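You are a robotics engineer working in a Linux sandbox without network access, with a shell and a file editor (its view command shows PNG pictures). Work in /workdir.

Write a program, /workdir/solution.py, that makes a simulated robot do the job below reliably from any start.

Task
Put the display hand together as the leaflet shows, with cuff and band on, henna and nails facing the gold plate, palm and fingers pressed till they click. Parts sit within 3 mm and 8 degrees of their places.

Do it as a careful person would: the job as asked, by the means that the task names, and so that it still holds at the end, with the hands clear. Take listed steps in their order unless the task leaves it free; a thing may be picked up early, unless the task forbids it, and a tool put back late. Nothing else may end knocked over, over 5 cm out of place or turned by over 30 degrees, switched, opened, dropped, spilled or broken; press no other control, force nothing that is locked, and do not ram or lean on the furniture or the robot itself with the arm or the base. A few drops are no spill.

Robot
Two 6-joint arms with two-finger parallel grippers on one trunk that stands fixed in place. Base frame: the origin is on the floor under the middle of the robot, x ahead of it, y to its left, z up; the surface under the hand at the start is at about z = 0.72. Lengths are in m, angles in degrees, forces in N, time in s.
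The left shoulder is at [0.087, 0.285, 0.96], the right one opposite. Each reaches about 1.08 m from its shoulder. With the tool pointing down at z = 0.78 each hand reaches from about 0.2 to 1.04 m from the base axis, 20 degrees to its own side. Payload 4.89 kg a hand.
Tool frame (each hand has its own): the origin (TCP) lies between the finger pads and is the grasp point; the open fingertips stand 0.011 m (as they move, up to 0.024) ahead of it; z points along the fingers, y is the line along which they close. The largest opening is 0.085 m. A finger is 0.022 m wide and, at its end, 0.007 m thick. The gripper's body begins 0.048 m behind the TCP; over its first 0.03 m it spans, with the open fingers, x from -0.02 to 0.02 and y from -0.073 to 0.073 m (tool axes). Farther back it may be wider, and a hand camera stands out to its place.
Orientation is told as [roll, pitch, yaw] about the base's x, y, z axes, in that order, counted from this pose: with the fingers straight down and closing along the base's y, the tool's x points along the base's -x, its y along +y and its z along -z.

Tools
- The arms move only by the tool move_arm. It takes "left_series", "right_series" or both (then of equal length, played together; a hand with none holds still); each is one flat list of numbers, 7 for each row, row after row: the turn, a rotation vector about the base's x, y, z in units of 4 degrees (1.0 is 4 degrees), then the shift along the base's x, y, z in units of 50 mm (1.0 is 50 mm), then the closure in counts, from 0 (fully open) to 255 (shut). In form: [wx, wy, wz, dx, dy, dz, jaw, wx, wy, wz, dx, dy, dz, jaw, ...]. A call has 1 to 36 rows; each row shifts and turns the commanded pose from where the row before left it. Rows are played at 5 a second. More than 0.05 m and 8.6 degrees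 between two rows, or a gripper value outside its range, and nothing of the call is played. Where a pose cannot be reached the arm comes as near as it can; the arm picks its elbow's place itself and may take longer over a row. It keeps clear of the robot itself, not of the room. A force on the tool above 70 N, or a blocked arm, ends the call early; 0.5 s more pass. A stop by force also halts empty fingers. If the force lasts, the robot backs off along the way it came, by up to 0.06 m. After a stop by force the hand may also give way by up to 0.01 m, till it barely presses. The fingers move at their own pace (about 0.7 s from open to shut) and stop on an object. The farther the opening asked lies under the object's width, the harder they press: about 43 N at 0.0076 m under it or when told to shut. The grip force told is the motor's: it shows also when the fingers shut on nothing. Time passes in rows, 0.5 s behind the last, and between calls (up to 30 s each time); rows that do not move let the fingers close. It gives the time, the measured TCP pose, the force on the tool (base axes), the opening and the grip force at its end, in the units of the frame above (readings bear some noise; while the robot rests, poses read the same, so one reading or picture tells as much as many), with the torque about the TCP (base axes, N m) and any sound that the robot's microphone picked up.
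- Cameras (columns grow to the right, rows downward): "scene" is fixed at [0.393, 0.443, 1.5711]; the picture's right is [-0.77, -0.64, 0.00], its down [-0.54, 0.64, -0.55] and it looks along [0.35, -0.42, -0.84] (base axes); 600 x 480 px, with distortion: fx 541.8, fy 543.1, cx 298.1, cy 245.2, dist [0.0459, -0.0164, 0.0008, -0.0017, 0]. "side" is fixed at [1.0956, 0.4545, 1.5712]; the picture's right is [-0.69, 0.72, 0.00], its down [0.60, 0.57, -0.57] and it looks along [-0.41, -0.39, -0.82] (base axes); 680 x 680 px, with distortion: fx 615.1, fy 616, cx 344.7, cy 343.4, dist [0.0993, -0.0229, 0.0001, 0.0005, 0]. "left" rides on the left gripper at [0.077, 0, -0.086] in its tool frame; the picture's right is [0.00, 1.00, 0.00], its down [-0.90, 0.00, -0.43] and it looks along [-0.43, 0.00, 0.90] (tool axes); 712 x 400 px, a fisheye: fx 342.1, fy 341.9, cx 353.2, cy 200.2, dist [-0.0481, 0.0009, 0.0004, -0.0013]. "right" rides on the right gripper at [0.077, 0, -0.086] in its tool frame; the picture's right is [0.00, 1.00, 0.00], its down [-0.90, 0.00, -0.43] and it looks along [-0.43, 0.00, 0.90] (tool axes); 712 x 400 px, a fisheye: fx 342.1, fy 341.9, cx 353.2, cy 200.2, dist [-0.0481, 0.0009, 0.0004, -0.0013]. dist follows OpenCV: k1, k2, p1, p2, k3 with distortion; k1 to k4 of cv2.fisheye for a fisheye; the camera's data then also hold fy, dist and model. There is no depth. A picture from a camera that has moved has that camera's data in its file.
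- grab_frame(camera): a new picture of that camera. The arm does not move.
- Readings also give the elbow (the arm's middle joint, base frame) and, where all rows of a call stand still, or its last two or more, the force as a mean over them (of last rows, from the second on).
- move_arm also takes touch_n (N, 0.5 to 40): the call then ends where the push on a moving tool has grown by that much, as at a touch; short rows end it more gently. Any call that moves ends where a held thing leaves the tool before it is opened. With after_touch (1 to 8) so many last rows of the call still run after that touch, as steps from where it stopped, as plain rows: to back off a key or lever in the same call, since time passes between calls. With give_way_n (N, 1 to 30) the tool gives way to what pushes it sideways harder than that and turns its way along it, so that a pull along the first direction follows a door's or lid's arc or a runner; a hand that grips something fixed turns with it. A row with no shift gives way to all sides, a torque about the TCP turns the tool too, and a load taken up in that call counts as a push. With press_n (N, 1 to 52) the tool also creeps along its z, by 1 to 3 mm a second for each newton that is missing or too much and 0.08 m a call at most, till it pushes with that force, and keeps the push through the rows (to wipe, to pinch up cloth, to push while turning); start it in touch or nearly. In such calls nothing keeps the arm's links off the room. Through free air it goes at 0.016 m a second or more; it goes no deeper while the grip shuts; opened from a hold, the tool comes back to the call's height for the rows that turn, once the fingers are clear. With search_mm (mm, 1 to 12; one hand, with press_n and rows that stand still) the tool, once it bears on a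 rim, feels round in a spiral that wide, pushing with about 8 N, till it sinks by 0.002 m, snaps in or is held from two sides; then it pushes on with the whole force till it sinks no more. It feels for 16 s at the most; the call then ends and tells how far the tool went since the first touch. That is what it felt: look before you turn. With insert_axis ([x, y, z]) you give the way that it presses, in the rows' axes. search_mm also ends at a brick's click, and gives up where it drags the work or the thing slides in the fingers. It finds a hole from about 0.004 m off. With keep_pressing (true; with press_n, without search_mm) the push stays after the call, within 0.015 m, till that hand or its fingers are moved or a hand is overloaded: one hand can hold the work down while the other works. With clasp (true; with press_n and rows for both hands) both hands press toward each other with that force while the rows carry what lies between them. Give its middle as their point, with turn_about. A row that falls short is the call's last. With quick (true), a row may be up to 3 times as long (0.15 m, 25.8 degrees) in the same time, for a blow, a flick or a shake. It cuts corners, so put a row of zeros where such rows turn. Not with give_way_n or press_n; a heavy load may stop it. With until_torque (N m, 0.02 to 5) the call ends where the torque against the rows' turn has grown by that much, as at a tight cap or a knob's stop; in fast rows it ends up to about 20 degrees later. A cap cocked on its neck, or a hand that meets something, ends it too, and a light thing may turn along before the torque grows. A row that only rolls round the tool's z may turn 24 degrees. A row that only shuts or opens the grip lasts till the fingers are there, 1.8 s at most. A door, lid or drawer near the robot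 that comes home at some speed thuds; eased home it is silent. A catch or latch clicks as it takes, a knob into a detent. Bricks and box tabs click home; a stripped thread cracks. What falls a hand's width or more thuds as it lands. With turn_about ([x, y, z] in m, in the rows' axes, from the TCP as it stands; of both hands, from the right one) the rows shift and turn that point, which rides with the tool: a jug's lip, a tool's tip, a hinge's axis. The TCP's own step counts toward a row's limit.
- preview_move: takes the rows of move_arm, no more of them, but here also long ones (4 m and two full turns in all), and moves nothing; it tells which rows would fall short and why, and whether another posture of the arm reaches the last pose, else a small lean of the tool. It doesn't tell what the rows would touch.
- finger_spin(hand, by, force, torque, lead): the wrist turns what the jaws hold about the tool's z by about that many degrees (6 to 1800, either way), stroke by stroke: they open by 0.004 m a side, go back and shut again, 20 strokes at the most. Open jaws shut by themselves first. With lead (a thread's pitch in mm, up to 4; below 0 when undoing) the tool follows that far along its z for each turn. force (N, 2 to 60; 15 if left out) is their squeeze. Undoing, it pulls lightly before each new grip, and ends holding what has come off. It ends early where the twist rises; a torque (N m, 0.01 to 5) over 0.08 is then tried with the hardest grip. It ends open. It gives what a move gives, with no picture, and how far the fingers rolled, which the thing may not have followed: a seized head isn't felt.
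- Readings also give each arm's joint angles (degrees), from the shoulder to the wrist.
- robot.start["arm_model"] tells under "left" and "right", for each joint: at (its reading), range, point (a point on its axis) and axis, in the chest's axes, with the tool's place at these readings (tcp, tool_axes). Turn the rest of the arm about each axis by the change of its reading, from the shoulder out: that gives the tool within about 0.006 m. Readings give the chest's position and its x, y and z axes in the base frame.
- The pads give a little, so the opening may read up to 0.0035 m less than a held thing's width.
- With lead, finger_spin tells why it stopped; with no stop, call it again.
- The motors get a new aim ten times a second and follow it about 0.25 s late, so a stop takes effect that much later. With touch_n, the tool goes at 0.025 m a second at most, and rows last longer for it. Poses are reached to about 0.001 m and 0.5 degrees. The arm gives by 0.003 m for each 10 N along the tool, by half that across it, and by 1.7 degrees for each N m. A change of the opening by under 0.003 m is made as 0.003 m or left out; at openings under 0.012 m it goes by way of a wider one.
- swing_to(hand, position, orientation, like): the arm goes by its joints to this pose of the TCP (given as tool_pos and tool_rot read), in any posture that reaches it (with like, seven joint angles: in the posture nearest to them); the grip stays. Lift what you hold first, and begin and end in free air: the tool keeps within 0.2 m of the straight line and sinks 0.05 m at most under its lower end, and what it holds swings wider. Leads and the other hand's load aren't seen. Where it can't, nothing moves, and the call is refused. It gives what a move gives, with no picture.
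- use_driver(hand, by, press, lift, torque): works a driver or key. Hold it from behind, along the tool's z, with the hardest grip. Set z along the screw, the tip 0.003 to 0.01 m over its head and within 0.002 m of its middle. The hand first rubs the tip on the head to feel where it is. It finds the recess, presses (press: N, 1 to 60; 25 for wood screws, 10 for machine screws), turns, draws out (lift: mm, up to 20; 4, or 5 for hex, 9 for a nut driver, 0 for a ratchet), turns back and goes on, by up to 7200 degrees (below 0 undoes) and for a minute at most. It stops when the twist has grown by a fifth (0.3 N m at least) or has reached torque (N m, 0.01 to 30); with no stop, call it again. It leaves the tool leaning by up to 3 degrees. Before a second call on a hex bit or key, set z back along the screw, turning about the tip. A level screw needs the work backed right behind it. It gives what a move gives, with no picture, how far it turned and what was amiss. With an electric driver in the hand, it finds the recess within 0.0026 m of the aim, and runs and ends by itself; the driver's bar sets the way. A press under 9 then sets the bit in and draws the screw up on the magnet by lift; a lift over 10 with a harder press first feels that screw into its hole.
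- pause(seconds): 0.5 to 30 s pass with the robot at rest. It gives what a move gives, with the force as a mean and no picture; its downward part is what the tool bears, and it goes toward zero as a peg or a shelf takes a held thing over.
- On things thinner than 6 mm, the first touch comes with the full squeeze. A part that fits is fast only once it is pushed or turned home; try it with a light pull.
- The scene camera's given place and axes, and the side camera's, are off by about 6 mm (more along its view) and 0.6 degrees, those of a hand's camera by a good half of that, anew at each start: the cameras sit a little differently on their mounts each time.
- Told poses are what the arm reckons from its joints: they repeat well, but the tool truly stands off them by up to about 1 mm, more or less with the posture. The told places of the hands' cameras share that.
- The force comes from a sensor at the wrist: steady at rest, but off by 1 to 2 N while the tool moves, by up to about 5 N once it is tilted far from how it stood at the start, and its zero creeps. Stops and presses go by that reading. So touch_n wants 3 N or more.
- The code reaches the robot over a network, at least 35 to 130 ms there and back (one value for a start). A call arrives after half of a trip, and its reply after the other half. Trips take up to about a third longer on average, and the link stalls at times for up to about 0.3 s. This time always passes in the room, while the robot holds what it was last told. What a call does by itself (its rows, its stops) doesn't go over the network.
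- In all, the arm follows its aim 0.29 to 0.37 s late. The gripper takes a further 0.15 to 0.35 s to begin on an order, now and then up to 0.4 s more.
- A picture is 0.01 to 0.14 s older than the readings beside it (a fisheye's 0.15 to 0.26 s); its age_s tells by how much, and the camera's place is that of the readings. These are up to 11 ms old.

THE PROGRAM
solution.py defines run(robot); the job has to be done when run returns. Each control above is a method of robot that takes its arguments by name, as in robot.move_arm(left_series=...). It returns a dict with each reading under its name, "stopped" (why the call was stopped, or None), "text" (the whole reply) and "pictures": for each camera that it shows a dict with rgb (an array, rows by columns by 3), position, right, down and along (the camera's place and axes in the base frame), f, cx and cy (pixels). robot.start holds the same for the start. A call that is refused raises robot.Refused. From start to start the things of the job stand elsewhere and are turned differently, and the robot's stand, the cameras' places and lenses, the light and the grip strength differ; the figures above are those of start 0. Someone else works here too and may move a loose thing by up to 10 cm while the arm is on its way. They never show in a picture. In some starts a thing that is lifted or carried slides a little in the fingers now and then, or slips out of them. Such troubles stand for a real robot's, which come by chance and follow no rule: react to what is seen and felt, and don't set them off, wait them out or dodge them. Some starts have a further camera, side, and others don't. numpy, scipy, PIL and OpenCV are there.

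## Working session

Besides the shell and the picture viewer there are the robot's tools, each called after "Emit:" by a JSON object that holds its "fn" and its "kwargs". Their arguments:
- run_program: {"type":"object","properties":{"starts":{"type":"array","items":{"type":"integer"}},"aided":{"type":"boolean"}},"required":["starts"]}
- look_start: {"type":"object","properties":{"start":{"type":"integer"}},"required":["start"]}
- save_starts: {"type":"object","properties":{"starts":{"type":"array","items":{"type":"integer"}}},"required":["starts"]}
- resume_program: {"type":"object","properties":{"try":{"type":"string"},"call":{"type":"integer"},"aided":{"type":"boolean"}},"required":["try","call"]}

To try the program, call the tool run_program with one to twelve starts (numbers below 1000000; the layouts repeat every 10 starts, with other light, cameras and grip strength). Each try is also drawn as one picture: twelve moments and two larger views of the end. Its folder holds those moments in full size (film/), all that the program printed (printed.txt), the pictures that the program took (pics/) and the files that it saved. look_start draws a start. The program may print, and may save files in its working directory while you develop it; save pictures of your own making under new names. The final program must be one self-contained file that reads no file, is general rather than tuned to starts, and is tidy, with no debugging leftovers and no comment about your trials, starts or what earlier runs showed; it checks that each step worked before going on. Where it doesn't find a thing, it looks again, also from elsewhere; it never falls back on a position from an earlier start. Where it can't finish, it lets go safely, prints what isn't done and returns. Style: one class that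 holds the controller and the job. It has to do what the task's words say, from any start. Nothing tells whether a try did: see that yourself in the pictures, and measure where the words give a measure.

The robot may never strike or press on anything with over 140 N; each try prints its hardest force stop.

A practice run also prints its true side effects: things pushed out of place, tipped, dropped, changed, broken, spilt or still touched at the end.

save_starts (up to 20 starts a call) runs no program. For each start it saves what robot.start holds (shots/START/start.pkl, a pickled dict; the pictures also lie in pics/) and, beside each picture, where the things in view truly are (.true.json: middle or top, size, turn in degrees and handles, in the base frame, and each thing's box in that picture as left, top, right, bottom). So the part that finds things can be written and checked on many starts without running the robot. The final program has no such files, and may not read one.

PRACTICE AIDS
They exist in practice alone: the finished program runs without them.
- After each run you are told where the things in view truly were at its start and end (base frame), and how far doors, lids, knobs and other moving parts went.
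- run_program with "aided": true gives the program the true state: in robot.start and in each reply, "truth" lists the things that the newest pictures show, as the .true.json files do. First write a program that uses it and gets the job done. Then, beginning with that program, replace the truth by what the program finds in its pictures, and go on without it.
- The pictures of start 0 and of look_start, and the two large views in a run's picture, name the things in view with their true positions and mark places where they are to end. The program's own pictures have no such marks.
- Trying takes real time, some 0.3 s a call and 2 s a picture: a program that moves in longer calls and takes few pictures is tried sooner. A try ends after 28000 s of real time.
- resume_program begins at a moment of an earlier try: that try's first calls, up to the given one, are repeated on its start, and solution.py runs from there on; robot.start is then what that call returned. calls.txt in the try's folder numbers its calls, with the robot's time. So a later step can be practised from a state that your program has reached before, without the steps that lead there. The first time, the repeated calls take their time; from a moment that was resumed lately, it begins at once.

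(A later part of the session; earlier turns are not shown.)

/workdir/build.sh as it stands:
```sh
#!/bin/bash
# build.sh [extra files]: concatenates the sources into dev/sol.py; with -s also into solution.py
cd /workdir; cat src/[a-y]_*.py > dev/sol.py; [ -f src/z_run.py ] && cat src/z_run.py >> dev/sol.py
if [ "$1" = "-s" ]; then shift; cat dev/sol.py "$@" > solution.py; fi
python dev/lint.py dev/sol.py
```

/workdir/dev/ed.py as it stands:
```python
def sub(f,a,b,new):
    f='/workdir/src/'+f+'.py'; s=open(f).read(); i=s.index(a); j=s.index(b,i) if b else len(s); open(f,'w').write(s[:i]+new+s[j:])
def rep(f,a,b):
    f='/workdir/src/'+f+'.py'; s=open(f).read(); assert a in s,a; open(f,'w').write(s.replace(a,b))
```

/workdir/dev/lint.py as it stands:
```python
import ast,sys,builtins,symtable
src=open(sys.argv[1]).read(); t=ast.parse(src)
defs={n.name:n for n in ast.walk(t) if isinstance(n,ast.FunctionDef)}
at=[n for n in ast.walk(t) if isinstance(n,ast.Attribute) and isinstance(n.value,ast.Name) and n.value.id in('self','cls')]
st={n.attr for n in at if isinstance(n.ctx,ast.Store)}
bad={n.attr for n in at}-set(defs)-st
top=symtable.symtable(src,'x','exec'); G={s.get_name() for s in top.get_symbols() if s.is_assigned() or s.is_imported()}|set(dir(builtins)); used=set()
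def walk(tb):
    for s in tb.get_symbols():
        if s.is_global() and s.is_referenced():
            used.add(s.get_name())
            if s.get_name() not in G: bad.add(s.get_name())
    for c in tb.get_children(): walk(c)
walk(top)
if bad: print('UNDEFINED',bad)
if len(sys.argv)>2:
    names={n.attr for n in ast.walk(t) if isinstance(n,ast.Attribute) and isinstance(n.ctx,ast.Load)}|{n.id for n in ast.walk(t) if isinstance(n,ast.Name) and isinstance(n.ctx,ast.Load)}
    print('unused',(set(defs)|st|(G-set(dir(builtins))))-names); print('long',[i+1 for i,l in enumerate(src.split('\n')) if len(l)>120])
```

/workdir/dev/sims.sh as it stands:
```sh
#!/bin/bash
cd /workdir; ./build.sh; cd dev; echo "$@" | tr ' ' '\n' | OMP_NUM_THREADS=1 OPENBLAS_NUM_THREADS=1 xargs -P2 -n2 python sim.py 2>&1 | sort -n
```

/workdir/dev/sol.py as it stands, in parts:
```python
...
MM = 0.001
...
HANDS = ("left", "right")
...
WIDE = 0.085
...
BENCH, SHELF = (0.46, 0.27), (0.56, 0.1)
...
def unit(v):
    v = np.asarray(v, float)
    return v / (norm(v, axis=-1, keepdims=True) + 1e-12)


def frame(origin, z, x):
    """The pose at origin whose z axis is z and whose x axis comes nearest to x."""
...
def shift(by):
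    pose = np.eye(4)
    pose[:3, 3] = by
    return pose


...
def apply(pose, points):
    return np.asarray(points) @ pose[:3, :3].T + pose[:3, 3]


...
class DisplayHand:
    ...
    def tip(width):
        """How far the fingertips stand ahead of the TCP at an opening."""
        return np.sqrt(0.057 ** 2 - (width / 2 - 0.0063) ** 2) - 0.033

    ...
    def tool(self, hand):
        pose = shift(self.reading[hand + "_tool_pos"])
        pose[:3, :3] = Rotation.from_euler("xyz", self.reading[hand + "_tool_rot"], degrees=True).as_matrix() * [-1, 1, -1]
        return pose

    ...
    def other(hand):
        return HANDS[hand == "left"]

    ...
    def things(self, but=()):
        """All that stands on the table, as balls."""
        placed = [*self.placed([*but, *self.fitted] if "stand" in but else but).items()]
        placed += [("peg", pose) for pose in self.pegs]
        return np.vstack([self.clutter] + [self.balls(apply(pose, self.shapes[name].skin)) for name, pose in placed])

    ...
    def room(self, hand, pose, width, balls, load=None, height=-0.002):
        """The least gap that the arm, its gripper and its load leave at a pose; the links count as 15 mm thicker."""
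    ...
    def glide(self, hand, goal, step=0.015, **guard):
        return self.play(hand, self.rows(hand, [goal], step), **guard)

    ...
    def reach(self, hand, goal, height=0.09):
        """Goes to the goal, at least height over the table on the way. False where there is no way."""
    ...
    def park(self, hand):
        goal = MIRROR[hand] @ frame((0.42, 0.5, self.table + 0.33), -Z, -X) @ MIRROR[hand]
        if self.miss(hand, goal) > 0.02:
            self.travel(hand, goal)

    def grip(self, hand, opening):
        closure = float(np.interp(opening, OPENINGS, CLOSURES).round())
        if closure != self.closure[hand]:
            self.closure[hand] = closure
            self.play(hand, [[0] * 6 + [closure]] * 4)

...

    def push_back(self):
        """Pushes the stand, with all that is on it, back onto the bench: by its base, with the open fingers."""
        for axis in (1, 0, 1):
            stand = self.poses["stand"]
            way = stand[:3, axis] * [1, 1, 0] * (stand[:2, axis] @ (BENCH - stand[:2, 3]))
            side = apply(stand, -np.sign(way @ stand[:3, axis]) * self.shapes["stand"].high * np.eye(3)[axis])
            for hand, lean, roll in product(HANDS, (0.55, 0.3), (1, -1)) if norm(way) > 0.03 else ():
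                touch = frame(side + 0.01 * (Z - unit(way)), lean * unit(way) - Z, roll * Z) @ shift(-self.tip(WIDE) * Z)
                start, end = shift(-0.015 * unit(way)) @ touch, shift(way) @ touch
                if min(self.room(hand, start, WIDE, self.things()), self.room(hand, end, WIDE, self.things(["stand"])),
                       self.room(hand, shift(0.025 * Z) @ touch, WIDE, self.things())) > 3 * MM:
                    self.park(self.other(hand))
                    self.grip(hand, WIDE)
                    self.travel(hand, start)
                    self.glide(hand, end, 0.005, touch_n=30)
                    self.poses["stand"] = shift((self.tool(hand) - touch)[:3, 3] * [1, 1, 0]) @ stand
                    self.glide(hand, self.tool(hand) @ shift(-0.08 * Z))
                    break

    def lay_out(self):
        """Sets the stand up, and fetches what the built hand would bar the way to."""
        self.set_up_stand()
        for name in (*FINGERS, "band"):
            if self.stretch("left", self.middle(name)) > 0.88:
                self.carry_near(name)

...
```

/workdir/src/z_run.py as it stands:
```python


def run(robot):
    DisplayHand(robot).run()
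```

```bash
cd /workdir/dev && python - <<'E'
from ed import *
sub('k_job','    def push_back(self):','    def lay_out(self):','''    def push_stand(self, side, way):
        """Pushes the stand by a side of its base, with the open fingers of a hand that has the room."""
        for hand, lean, roll in product(HANDS, (0.55, 0.3, 0.1), (1, -1)):
            touch = frame(side + 0.01 * (Z - unit(way)), lean * unit(way) - Z, roll * Z) @ shift(-self.tip(WIDE) * Z)
            start, end = shift(-0.015 * unit(way)) @ touch, shift(way) @ touch
            stops = ((start, ()), (shift(0.025 * Z) @ touch, ()), (end, ["stand"]))
            if all(self.room(hand, stop, WIDE, self.things(but)) > 3 * MM for stop, but in stops):
                self.park(self.other(hand))
                self.grip(hand, WIDE)
                if self.reach(hand, shift(0.05 * Z) @ start):
                    self.glide(hand, start, 0.005, touch_n=7)
                    self.glide(hand, end, 0.005, touch_n=30)
                    self.poses["stand"] = shift((self.tool(hand) - touch)[:3, 3] * [1, 1, 0]) @ self.poses["stand"]
                    self.glide(hand, self.tool(hand) @ shift(-0.08 * Z))
                    return

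    def push_back(self):
        """Brings the stand, with the hand on it, back onto the bench."""
        for axis in (Y, X, Y):
            stand = self.poses["stand"]
            off = (stand[:2, :3] @ axis) @ (stand[:2, 3] - BENCH)
            if abs(off) > 0.03:
                side = apply(stand, np.sign(off) * axis * self.shapes["stand"].high)
                self.push_stand(side, -off * (stand[:3, :3] @ axis) * [1, 1, 0])

''')
E
./sims.sh 1006 1012 1017 1020 1021 1022 1023 1024 1027 1028| tail -10 | sed -E 's/ [lr]:[a-z]+\([0-9,]+\)//g; s/( !angle41)+/ !a41/g'
```

```text
1006 8 31s 3509 @0.34,0.07 @0.46,0.27 @0.72,0.03 @0.58,0.05 @0.78,-0.03 drag-palm[-49.  -9.]lean50 drag-palm[-118.   21.]lean43 SHOVE-thumb[-39.  92.]-8 @0.73,0.04 !a41
1012 5 78s 2437 @0.46,0.27 @0.70,0.09 @0.34,0.11 SHOVE-index[-90.  43.]-10 !a41 !!no place for the left camera @0.58,0.03 !!no place for the left camera @0.56,0.11
1017 6 25s 2506 @0.46,0.27 @0.70,0.07 @0.34,0.09 drag-palm[-41. 113.]lean35 @0.35,0.14 SHOVE-middle[-96.  28.]19 !angle26 !angle26 !angle26 !angle26 !angle26 !angle26 !!no clear way for the left arm !!no clear way for the left arm !!no clear way for the left arm !!no clear way for the left arm
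1020 8 15s 3381 @0.34,0.07 @0.46,0.29 @0.58,0.03 @0.70,0.09 SHOVE-middle[76. 65.]-17 @0.71,0.05
1021 8 11s 3080 @0.46,0.27 @0.58,0.03 SHOVE-cuff[ 99. -11.]20 @0.46,0.27 @0.72,0.07
1022 6 99s 2856 @0.46,0.27 @0.70,0.09 @0.34,0.11 SHOVE-middle[-99. -11.]4 !a41 !angle34 !angle34 !angle34 !!no place for the left camera @0.58,0.03 !!no place for the left camera @0.56,0.11
1023 8 14s 3185 @0.46,0.27 @0.70,0.09 @0.34,0.11 SHOVE-palm[-100.   -6.]16 @0.46,0.27 drag-palm[-104.   60.]lean35 @0.60,0.01
1024 8 17s 3135 @0.46,0.27 @0.56,0.05 @0.72,0.07 drag-palm[-92.  77.]lean35 SHOVE-thumb[82. 57.]-5
1027 8 14s 3170 @0.46,0.27 @0.70,0.07 @0.34,0.09 drag-palm[-41. 113.]lean35 SHOVE-index[-25.  97.]3 @0.35,0.14
1028 8 11s 3085 @0.37,0.09 @0.46,0.27 @0.70,0.09 @0.76,0.01 SHOVE-thumb[44. 90.]7
```

```bash
cd /workdir && ls && ls src dev runs && wc -l src/*.py && cat build.sh
```

```text
build.sh
dev
pics
runs
shots
solution.py
src
start0
w
dev:
b1.py
b2.py
b3.py
ba.py
base0.py
base1.py
cal.pkl
dbg.py
dv.py
e1.py
e2.py
e3.py
e4.py
e5.py
e6.py
e7.py
e8.py
ed.py
kin.py
lg.sh
lint.py
n1.py
n2.py
n3.py
n4.py
p1.py
plan.py
res.sh
sim.py
sims.sh
sm.py
sol.py
t1.py
t10.py
t2.py
t3.py
t4.py
t5.py
t6.py
t6.sh
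t7.py
t8.py
t8b.py
t9.py
vis.py
x1.py
x2.py
x3.py

runs:
002_start0
003_start0
004_start0
005_start0
006_start0
007_start0
008_start0
009_start0
010_start0
011_start0
012_start0
012_start1
012_start3
013_start0
014_start0
015_start5
016_start0
016_start1
016_start2
016_start3
016_start4
016_start5
016_start6
016_start7
016_start8
016_start9
017_start1
018_start1
019_start1
020_start1
020_start2
021_start2
021_start5
021_start6
022_start20
022_start21
022_start22
022_start23
022_start24
022_start25
022_start26
022_start27
022_start28
022_start29

src:
a_head.py
b_init.py
c_shapes.py
d_vision.py
e_motion.py
f_move.py
g_look.py
h_find.py
i_handle.py
k_job.py
z_run.py
   96 src/a_head.py
   20 src/b_init.py
  109 src/c_shapes.py
  114 src/d_vision.py
  163 src/e_motion.py
   76 src/f_move.py
  115 src/g_look.py
  310 src/h_find.py
  349 src/i_handle.py
  256 src/k_job.py
    4 src/z_run.py
 1612 total
#!/bin/bash
# build.sh [extra files]: concatenates the sources into dev/sol.py; with -s also into solution.py
cd /workdir; cat src/[a-y]_*.py > dev/sol.py; [ -f src/z_run.py ] && cat src/z_run.py >> dev/sol.py
if [ "$1" = "-s" ]; then shift; cat dev/sol.py "$@" > solution.py; fi
python dev/lint.py dev/sol.py
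```

```bash
cd /workdir && cat src/a_head.py src/b_init.py src/k_job.py src/z_run.py
```

```text
"""Puts the display hand together: cuff, palm, thumb, four fingers, band.

The left arm fetches the parts and lends its camera as a second view; the right arm fits them from above.
Poses are 4 x 4 matrices in metres. In a part's own frame z is up, -y faces the gold plate, and the thumb is at -x.
"""
from functools import partial
from itertools import combinations, islice, product
from types import SimpleNamespace as Record

import cv2
import numpy as np
from numpy.linalg import inv, norm
from scipy.optimize import least_squares
from scipy.spatial import cKDTree
from scipy.spatial.transform import Rotation

MM = 0.001
X, Y, Z = np.eye(3)
HANDS = ("left", "right")
TRIES = 7
FIXED = 0.01  # the slack of a measure that a fit is not to change

# The robot: the left arm's foot (the right arm is its mirror image), and the opening for some closure counts.
ARM_FOOT = np.array([0.06, 0.42, 0.96])
MIRROR = {"left": np.eye(4), "right": np.diag([1.0, -1, 1, 1])}
OPENINGS, CLOSURES = (0, 0.0089, 0.0185, 0.0318, 0.0522, 0.0725, 0.0851), (255, 230, 200, 160, 100, 40, 0)
WIDE = 0.085

# The kit, in millimetres. For each finger: length, bend (degrees), seat on the palm (x, z) and the nail's colour.
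FINGERS = {
    "thumb": Record(length=59, bend=20, seat=(-56, 30), nail=-15),
    "index": Record(length=73, bend=0, seat=(-31.5, 78), nail=15),
    "middle": Record(length=82, bend=0, seat=(-10.5, 78), nail=165),
    "ring": Record(length=76, bend=0, seat=(10.5, 78), nail=65),
    "little": Record(length=61, bend=0, seat=(31.5, 78), nail=55),
}
PARTS = ("cuff", "palm", *FINGERS, "band")
PALM_OUTLINE = [(23, 0), (36, 18), (43, 46), (43, 78), (-43, 78), (-43, 30), (-67.5, 30), (-65.8, 19), (-42, 7), (-23, 0)]
WIDTHS = {"stand": 0.0467, "cuff": 0.06, "band": 0.0215, "post": 0.02, "palm": 0.024, "collar": 0.018, "shaft": 0.015}
HOLDS = {"stand": (53, 13), "palm": (62, 15), "cuff": (9, 7), "band": (4.5, 3.3), "post": (-4, 4)}
BENCH, SHELF = (0.46, 0.27), (0.56, 0.1)
FELT, POST, HOVER = 0.007, 0.01, 0.016
NAIL_SIZE, NAIL_PLACE = (5.55, 3, 9.5), (0, -4.45, 0.25)
WOOD_HUE = (0.12, -0.2)

# Pictures are mapped onto this part of the table, in cells of this size, at two heights.
WORK_AREA = ((0.22, -0.26), (1.22, 0.44))
CELL = 0.002
SLICES = (0.013, 0.05)
BARE, WOOD, MARK, METAL, LIT = range(5)


def unit(v):
    v = np.asarray(v, float)
    return v / (norm(v, axis=-1, keepdims=True) + 1e-12)


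def frame(origin, z, x):
    """The pose at origin whose z axis is z and whose x axis comes nearest to x."""
    z = unit(z)
    y = unit(np.cross(z, x))
    pose = np.eye(4)
    pose[:3] = np.column_stack([np.cross(y, z), y, z, origin])
    return pose


def shift(by):
    pose = np.eye(4)
    pose[:3, 3] = by
    return pose


def turn(degrees, about=(0, 0, 0)):
    """The turn by a rotation vector, given in degrees, about a point."""
    pose = np.eye(4)
    pose[:3, :3] = Rotation.from_rotvec(degrees, degrees=True).as_matrix()
    pose[:3, 3] = about - pose[:3, :3] @ about
    return pose


def turn_between(a, b):
    return Rotation.from_matrix(b[:3, :3] @ a[:3, :3].T).as_rotvec(degrees=True)


def apply(pose, points):
    return np.asarray(points) @ pose[:3, :3].T + pose[:3, 3]


def heading(azimuth, dip=0):
    azimuth, dip = np.radians([azimuth, dip])
    return np.array([np.cos(azimuth) * np.cos(dip), np.sin(azimuth) * np.cos(dip), -np.sin(dip)])


class DisplayHand:
    """The controller and the job."""

    def __init__(self, robot):
        self.robot = robot
        self.reading = robot.start
        self.shapes = self.kit()
        self.cube = self.mesh([self.block((0, 0, 0), (1, 1, 1))]).triangles / MM
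        self.closure = dict.fromkeys(HANDS, 0.0)
        self.held = dict.fromkeys(HANDS)
        self.mounts = {hand: inv(self.tool(hand)) @ self.told_camera(robot.start["pictures"][hand]) for hand in HANDS}
        self.corrections = {hand: np.eye(4) for hand in HANDS}
        self.gains = {hand: np.ones(3, np.float32) for hand in HANDS}
        self.table = 0.72
        self.poses = {}
        self.pegs = []
        self.board = None
        self.leaflet = self.clutter = np.zeros((0, 4))
        self.fitted = {}
        self.tries = 0
        self.chance = np.random.default_rng(0)
        self.clicked = False

    # ---- Fitting the parts ----

    def seat(self, name):
        """The part that this one sits on, and the pose that it has there."""
        if name in FINGERS:
            support, (x, z) = "palm", FINGERS[name].seat
        else:
            support, x, z = {"cuff": ("stand", 0, 20), "palm": ("stand", 0, 66), "band": ("ring", 0, 16)}[name]
        return support, frame(apply(self.place(support), (x * MM, 0, z * MM)), Z, self.poses["stand"][:3, 0])

    def side_views(self, point, distance=0.15):
        """Two pictures of a point by the left camera, from either side of where the gold plate faces."""
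        back = self.poses["stand"][:3, 1]
        azimuth = np.degrees(np.arctan2(back[1], back[0]))
        nearer = np.copysign(28, np.cross(back, self.tool("left")[:3, 2])[2])
        self.grip("left", WIDE)
        return [self.look_at("left", point, azimuth + aside, 20, distance, 0.02, 18) for aside in (nearer, -nearer)]

    def watch(self, support, focus, point):
        """Side views of a point, each shifted so that it shows the support around the focus where it is known to be.

        They also tell if the stand has slid.
        """
        views, load = self.side_views(point), self.held["right"]
        held = [apply(self.tool("right") @ load.pose, self.shapes[load.name].triangles)] if load else []
        body = "palm" if "palm" in self.fitted else "stand"
        pose, share = self.fit(self.shapes[body], self.place(body), views, (4, 4, FIXED, FIXED, FIXED, 0.3),
                               (14, 8, 5, 3), self.screens([body]) + held)
        self.log("watch", body, pose, share, (pose - self.place(body))[:3, 3] / MM)
        if share < 0.3:
            raise RuntimeError(f"the {body} is not where it was")
        self.poses["stand"] = pose @ inv(self.place(body)) @ self.poses["stand"]
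        for view in views:
            pose, share = self.fit(self.shapes[support], self.place(support), [view], (1, 1, 1, FIXED, FIXED, FIXED),
                                   (5, 3), self.screens([support]) + held, focus)
            self.log("register", support, (pose - self.place(support))[:3, 3] / MM, share)
            correction = self.place(support) @ inv(pose)
            view.pose, view.screens = correction @ view.pose, apply(correction, view.screens)
        return views

    def align(self, name, height):
        """Brings the part in the right hand to hang over the top of its support, which is this high over its seat."""
        load = self.held["right"]

        def hover():
            seat = self.seat(name)[1]
            if self.shapes[name].round:
                seat = frame(seat[:3, 3], Z, (frame(seat[:3, 3], -Z, seat[:3, 0]) @ load.pose)[:3, 0])
            return shift((height + HOVER) * Z) @ seat

        if self.miss("right", hover() @ inv(load.pose)) > 0.02:
            self.park("left")
            self.travel("right", shift(0.015 * Z) @ hover() @ inv(load.pose), 0.04)
        self.settle("right", hover() @ inv(load.pose))
        for _ in range(4):
            top = hover()[:3, 3] - HOVER * Z
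            views = self.watch(self.seat(name)[0], top, top + 0.03 * Z)
            pose = self.refit("right", views)
            self.log("align", name, (pose - hover())[:3, 3] / MM, turn_between(hover(), pose))
            load.pose = inv(self.tool("right")) @ pose
            self.settle("right", hover() @ inv(load.pose))
            if norm((pose - hover())[:3, 3]) < 2.5 * MM and norm(turn_between(hover(), pose)[:2]) < 3:
                break

    def lower_on(self, name):
        """Lowers the part in the right hand onto its seat, and lets go of it."""
        load, height = self.held["right"], {"cuff": 0.058, "band": 0.06}.get(name, 0.012)
        self.clicked = False
        for x, y in ((0, 0), (0, 0), (0, 0.8), (0, -0.8), (0.8, 0), (-0.8, 0)):
            self.align(name, height)
            goal = shift((x * MM, y * MM, 0.003 - HOVER)) @ self.tool("right")
            if self.glide("right", goal, 0.004, touch_n=5):
                self.settle("right", goal)
                self.nudge("right", -height * Z, 0.0015, touch_n=5)
            short = (self.tool("right") @ load.pose - self.seat(name)[1])[2, 3]
            self.log("lowered", name, short / MM, self.force("right"), self.reading["stopped"])
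            if short < (0.045 if name == "band" else 0.007):
                self.poses[name] = self.let_go("right", 0.01)
                return self.nudge("right", (height + 0.03 - short) * Z)
            self.nudge("right", (height + HOVER - short) * Z)
        raise RuntimeError(f"the {name} doesn't go onto its seat")

    def inspect(self, name):
        """Measures a part on its seat. Returns how far it is shifted (mm) and turned (degrees) from there."""
        shape, (support, seat) = self.shapes[name], self.seat(name)
        self.poses[name] = seat
        views = self.watch(support, seat[:3, 3], apply(seat, (*shape.middle[:2], shape.high[2])))
        seat = self.seat(name)[1]
        pose, share = self.fit(shape, seat, views, (2, 2, 2, FIXED, FIXED, 8), screens=self.screens([name]))
        agreement = 1
        if name in FINGERS:
            pose, agreement = self.face_nail(name, pose, views)
        self.log("seated", name, pose, share, agreement, (pose - seat)[:3, 3] / MM, turn_between(seat, pose))
        if share < 0.35 or agreement < 0.25:
            raise RuntimeError(f"the {name} is not to be seen on its seat")
        self.poses[name] = frame(pose[:3, 3], Z, pose[:3, 0])
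        return (pose - seat)[:3, 3] / MM, turn_between(seat, pose)

    def turn_nail(self, name):
        """Turns a finger on its pin, while it is still loose, till the nail faces the gold plate."""
        for _ in range(10):
            astray = self.inspect(name)[1][2]
            if abs(astray) < 2.5:
                return
            start, end = (self.seat(name)[1] @ turn(side * np.clip(astray / 2, -15, 15) * Z) @ self.fitting_grasp(name)
                          for side in (1, -1))
            self.grip("right", WIDTHS["shaft"] + 0.01)
            self.travel("right", shift(0.04 * Z) @ start)
            self.glide("right", start, 0.005, touch_n=6)
            self.settle("right", start)
            self.take_hold("right", name, self.poses[name], WIDTHS["shaft"])
            self.glide("right", end)
            self.poses[name] = self.let_go("right", 0.01)
            self.nudge("right", 0.04 * Z)
        raise RuntimeError(f"the {name}'s nail doesn't come to face the plate")

    def press_home(self, name):
        """Presses on a part with the shut fingertips, harder and harder, till it clicks."""
        x = {"palm": 0, "thumb": -0.013}.get(name, 0.004)
        place = (x, 0, self.shapes[name].high[2] + self.tip(0))
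        touch = self.seat(name)[1] @ frame(place, -Z, self.fitting_grasp(name)[:3, 0])
        self.travel("right", shift(0.015 * Z) @ touch)
        self.grip("right", 0)
        rest = self.force("right")[2]
        self.glide("right", shift(-0.003 * Z) @ touch, 0.002, touch_n=5)
        for _ in range(20):
            if self.clicked or self.force("right")[2] - rest > 52 or self.miss("right", touch) > 0.005:
                break
            self.nudge("right", -2.5 * MM * Z)
            self.log("push", self.force("right"), (self.tool("right") - touch)[:3, 3] / MM, self.reading.get("heard"))
        self.nudge("right", 0.05 * Z, 0.005)
        if not self.clicked:
            raise RuntimeError(f"the {name} doesn't click")

    def mount(self, name):
        """Fits a part and checks it. One that isn't on the table may be on its seat from an earlier try."""
        if name in self.poses and not self.clicked:
            if not self.on_bench():
                (self.push_back if "palm" in self.fitted else self.set_up_stand)()
            self.take(name)
            self.lower_on(name)
        if name in (*FINGERS, "palm") and not self.clicked:
            (self.turn_nail if name in FINGERS else self.inspect)(name)
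            self.press_home(name)
        off, turned = map(norm, self.inspect(name))
        if off > 3 or turned > 8:
            raise RuntimeError(f"the {name} sits {off:.1f} mm and {turned:.0f} degrees off its place")
        self.fitted[name] = inv(self.poses["stand"]) @ self.poses.pop(name)
        self.clicked = False

    # ---- The job ----

    def first_look(self):
        for hand in HANDS:
            self.nudge(hand, max(0.001, self.table + 0.33 - self.tool(hand)[2, 3]) * Z)
        points = []
        for hand in HANDS[::-1]:
            views = self.overview(hand)
            points.append(self.calibrate(hand, views))
            self.balance(hand, views)
        self.leaflet = self.find_leaflet(np.vstack(points))
        self.survey(views)

    def on_bench(self):
        return norm(self.middle("stand")[:2] - BENCH) < 0.05 and self.poses["stand"][1, 1] < -0.99

    def set_up_stand(self):
        """Clears the bench and sets the stand on it, gold plate to the left."""
        for name in PARTS:
            if name not in self.fitted and norm(self.middle(name)[:2] - BENCH) < 0.14:
                self.carry_near(name)
        for _ in range(4):
            if not self.on_bench():
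                self.carry_near("stand")
            views = [self.look_at("left", self.middle("stand") - 0.02 * Z, -90, 45, 0.22, 0.03, 5)]
            self.confirm("stand", views)
            if self.face_plate(views) and self.on_bench():
                return
        raise RuntimeError("the stand doesn't come onto the bench")

    def push_stand(self, side, way):
        """Pushes the stand by a side of its base, with the open fingers of a hand that has the room."""
        for hand, lean, roll in product(HANDS, (0.55, 0.3, 0.1), (1, -1)):
            touch = frame(side + 0.01 * (Z - unit(way)), lean * unit(way) - Z, roll * Z) @ shift(-self.tip(WIDE) * Z)
            start, end = shift(-0.015 * unit(way)) @ touch, shift(way) @ touch
            stops = ((start, ()), (shift(0.025 * Z) @ touch, ()), (end, ["stand"]))
            if all(self.room(hand, stop, WIDE, self.things(but)) > 3 * MM for stop, but in stops):
                self.park(self.other(hand))
                self.grip(hand, WIDE)
                if self.reach(hand, shift(0.05 * Z) @ start):
                    self.glide(hand, start, 0.005, touch_n=7)
                    self.glide(hand, end, 0.005, touch_n=30)
                    self.poses["stand"] = shift((self.tool(hand) - touch)[:3, 3] * [1, 1, 0]) @ self.poses["stand"]
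                    self.glide(hand, self.tool(hand) @ shift(-0.08 * Z))
                    return

    def push_back(self):
        """Brings the stand, with the hand on it, back onto the bench."""
        for axis in (Y, X, Y):
            stand = self.poses["stand"]
            off = (stand[:2, :3] @ axis) @ (stand[:2, 3] - BENCH)
            if abs(off) > 0.03:
                side = apply(stand, np.sign(off) * axis * self.shapes["stand"].high)
                self.push_stand(side, -off * (stand[:3, :3] @ axis) * [1, 1, 0])

    def lay_out(self):
        """Sets the stand up, and fetches what the built hand would bar the way to."""
        self.set_up_stand()
        for name in (*FINGERS, "band"):
            if self.stretch("left", self.middle(name)) > 0.88:
                self.carry_near(name)

    def free_hands(self):
        """Backs both hands off whatever they were at, and sets down what they carry."""
        self.call("pause", seconds=1.5)
        for hand in HANDS[::-1]:
            load = self.held[hand]
            if load and (load.name in self.poses or self.held[self.other(hand)]):
                self.held[hand] = None
            if not self.held[hand] and self.closure[hand] == CLOSURES[0] and self.width(hand) > 0.003:
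                self.grip(hand, self.width(hand) + 0.01)
            if self.tool(hand)[2, 3] < self.table + 0.3:
                self.nudge(hand, -0.07 * self.tool(hand)[:3, 2], touch_n=15)
        for hand in HANDS:
            if self.held[hand]:
                self.put_away(hand)

    def withdraw(self):
        for hand in HANDS:
            self.park(hand)

    def attempt(self, step, *recovery):
        """Tries a step till it works, with the recovery between the tries. Tells whether it did."""
        for self.tries in range(TRIES):
            try:
                for action in (*recovery, step) if self.tries else (step,):
                    action()
                return True
            except (RuntimeError, self.robot.Refused) as trouble:
                print(f"Trouble: {trouble}.")
                self.log("TROUBLE", trouble)
        return False

    def run(self):
        steps = {"finding the parts": self.first_look, "laying them out": self.lay_out,
                 **{f"fitting the {name}": partial(self.mount, name) for name in PARTS}}
        for title, step in list(steps.items()):
            if not self.attempt(step, self.free_hands, self.withdraw, self.survey):
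                print(f"Not done: {', '.join(steps)}.")
                self.attempt(self.free_hands)
                break
            del steps[title]
        self.attempt(self.withdraw, self.free_hands)

    def log(self, *items):
        pass


def run(robot):
    DisplayHand(robot).run()
```

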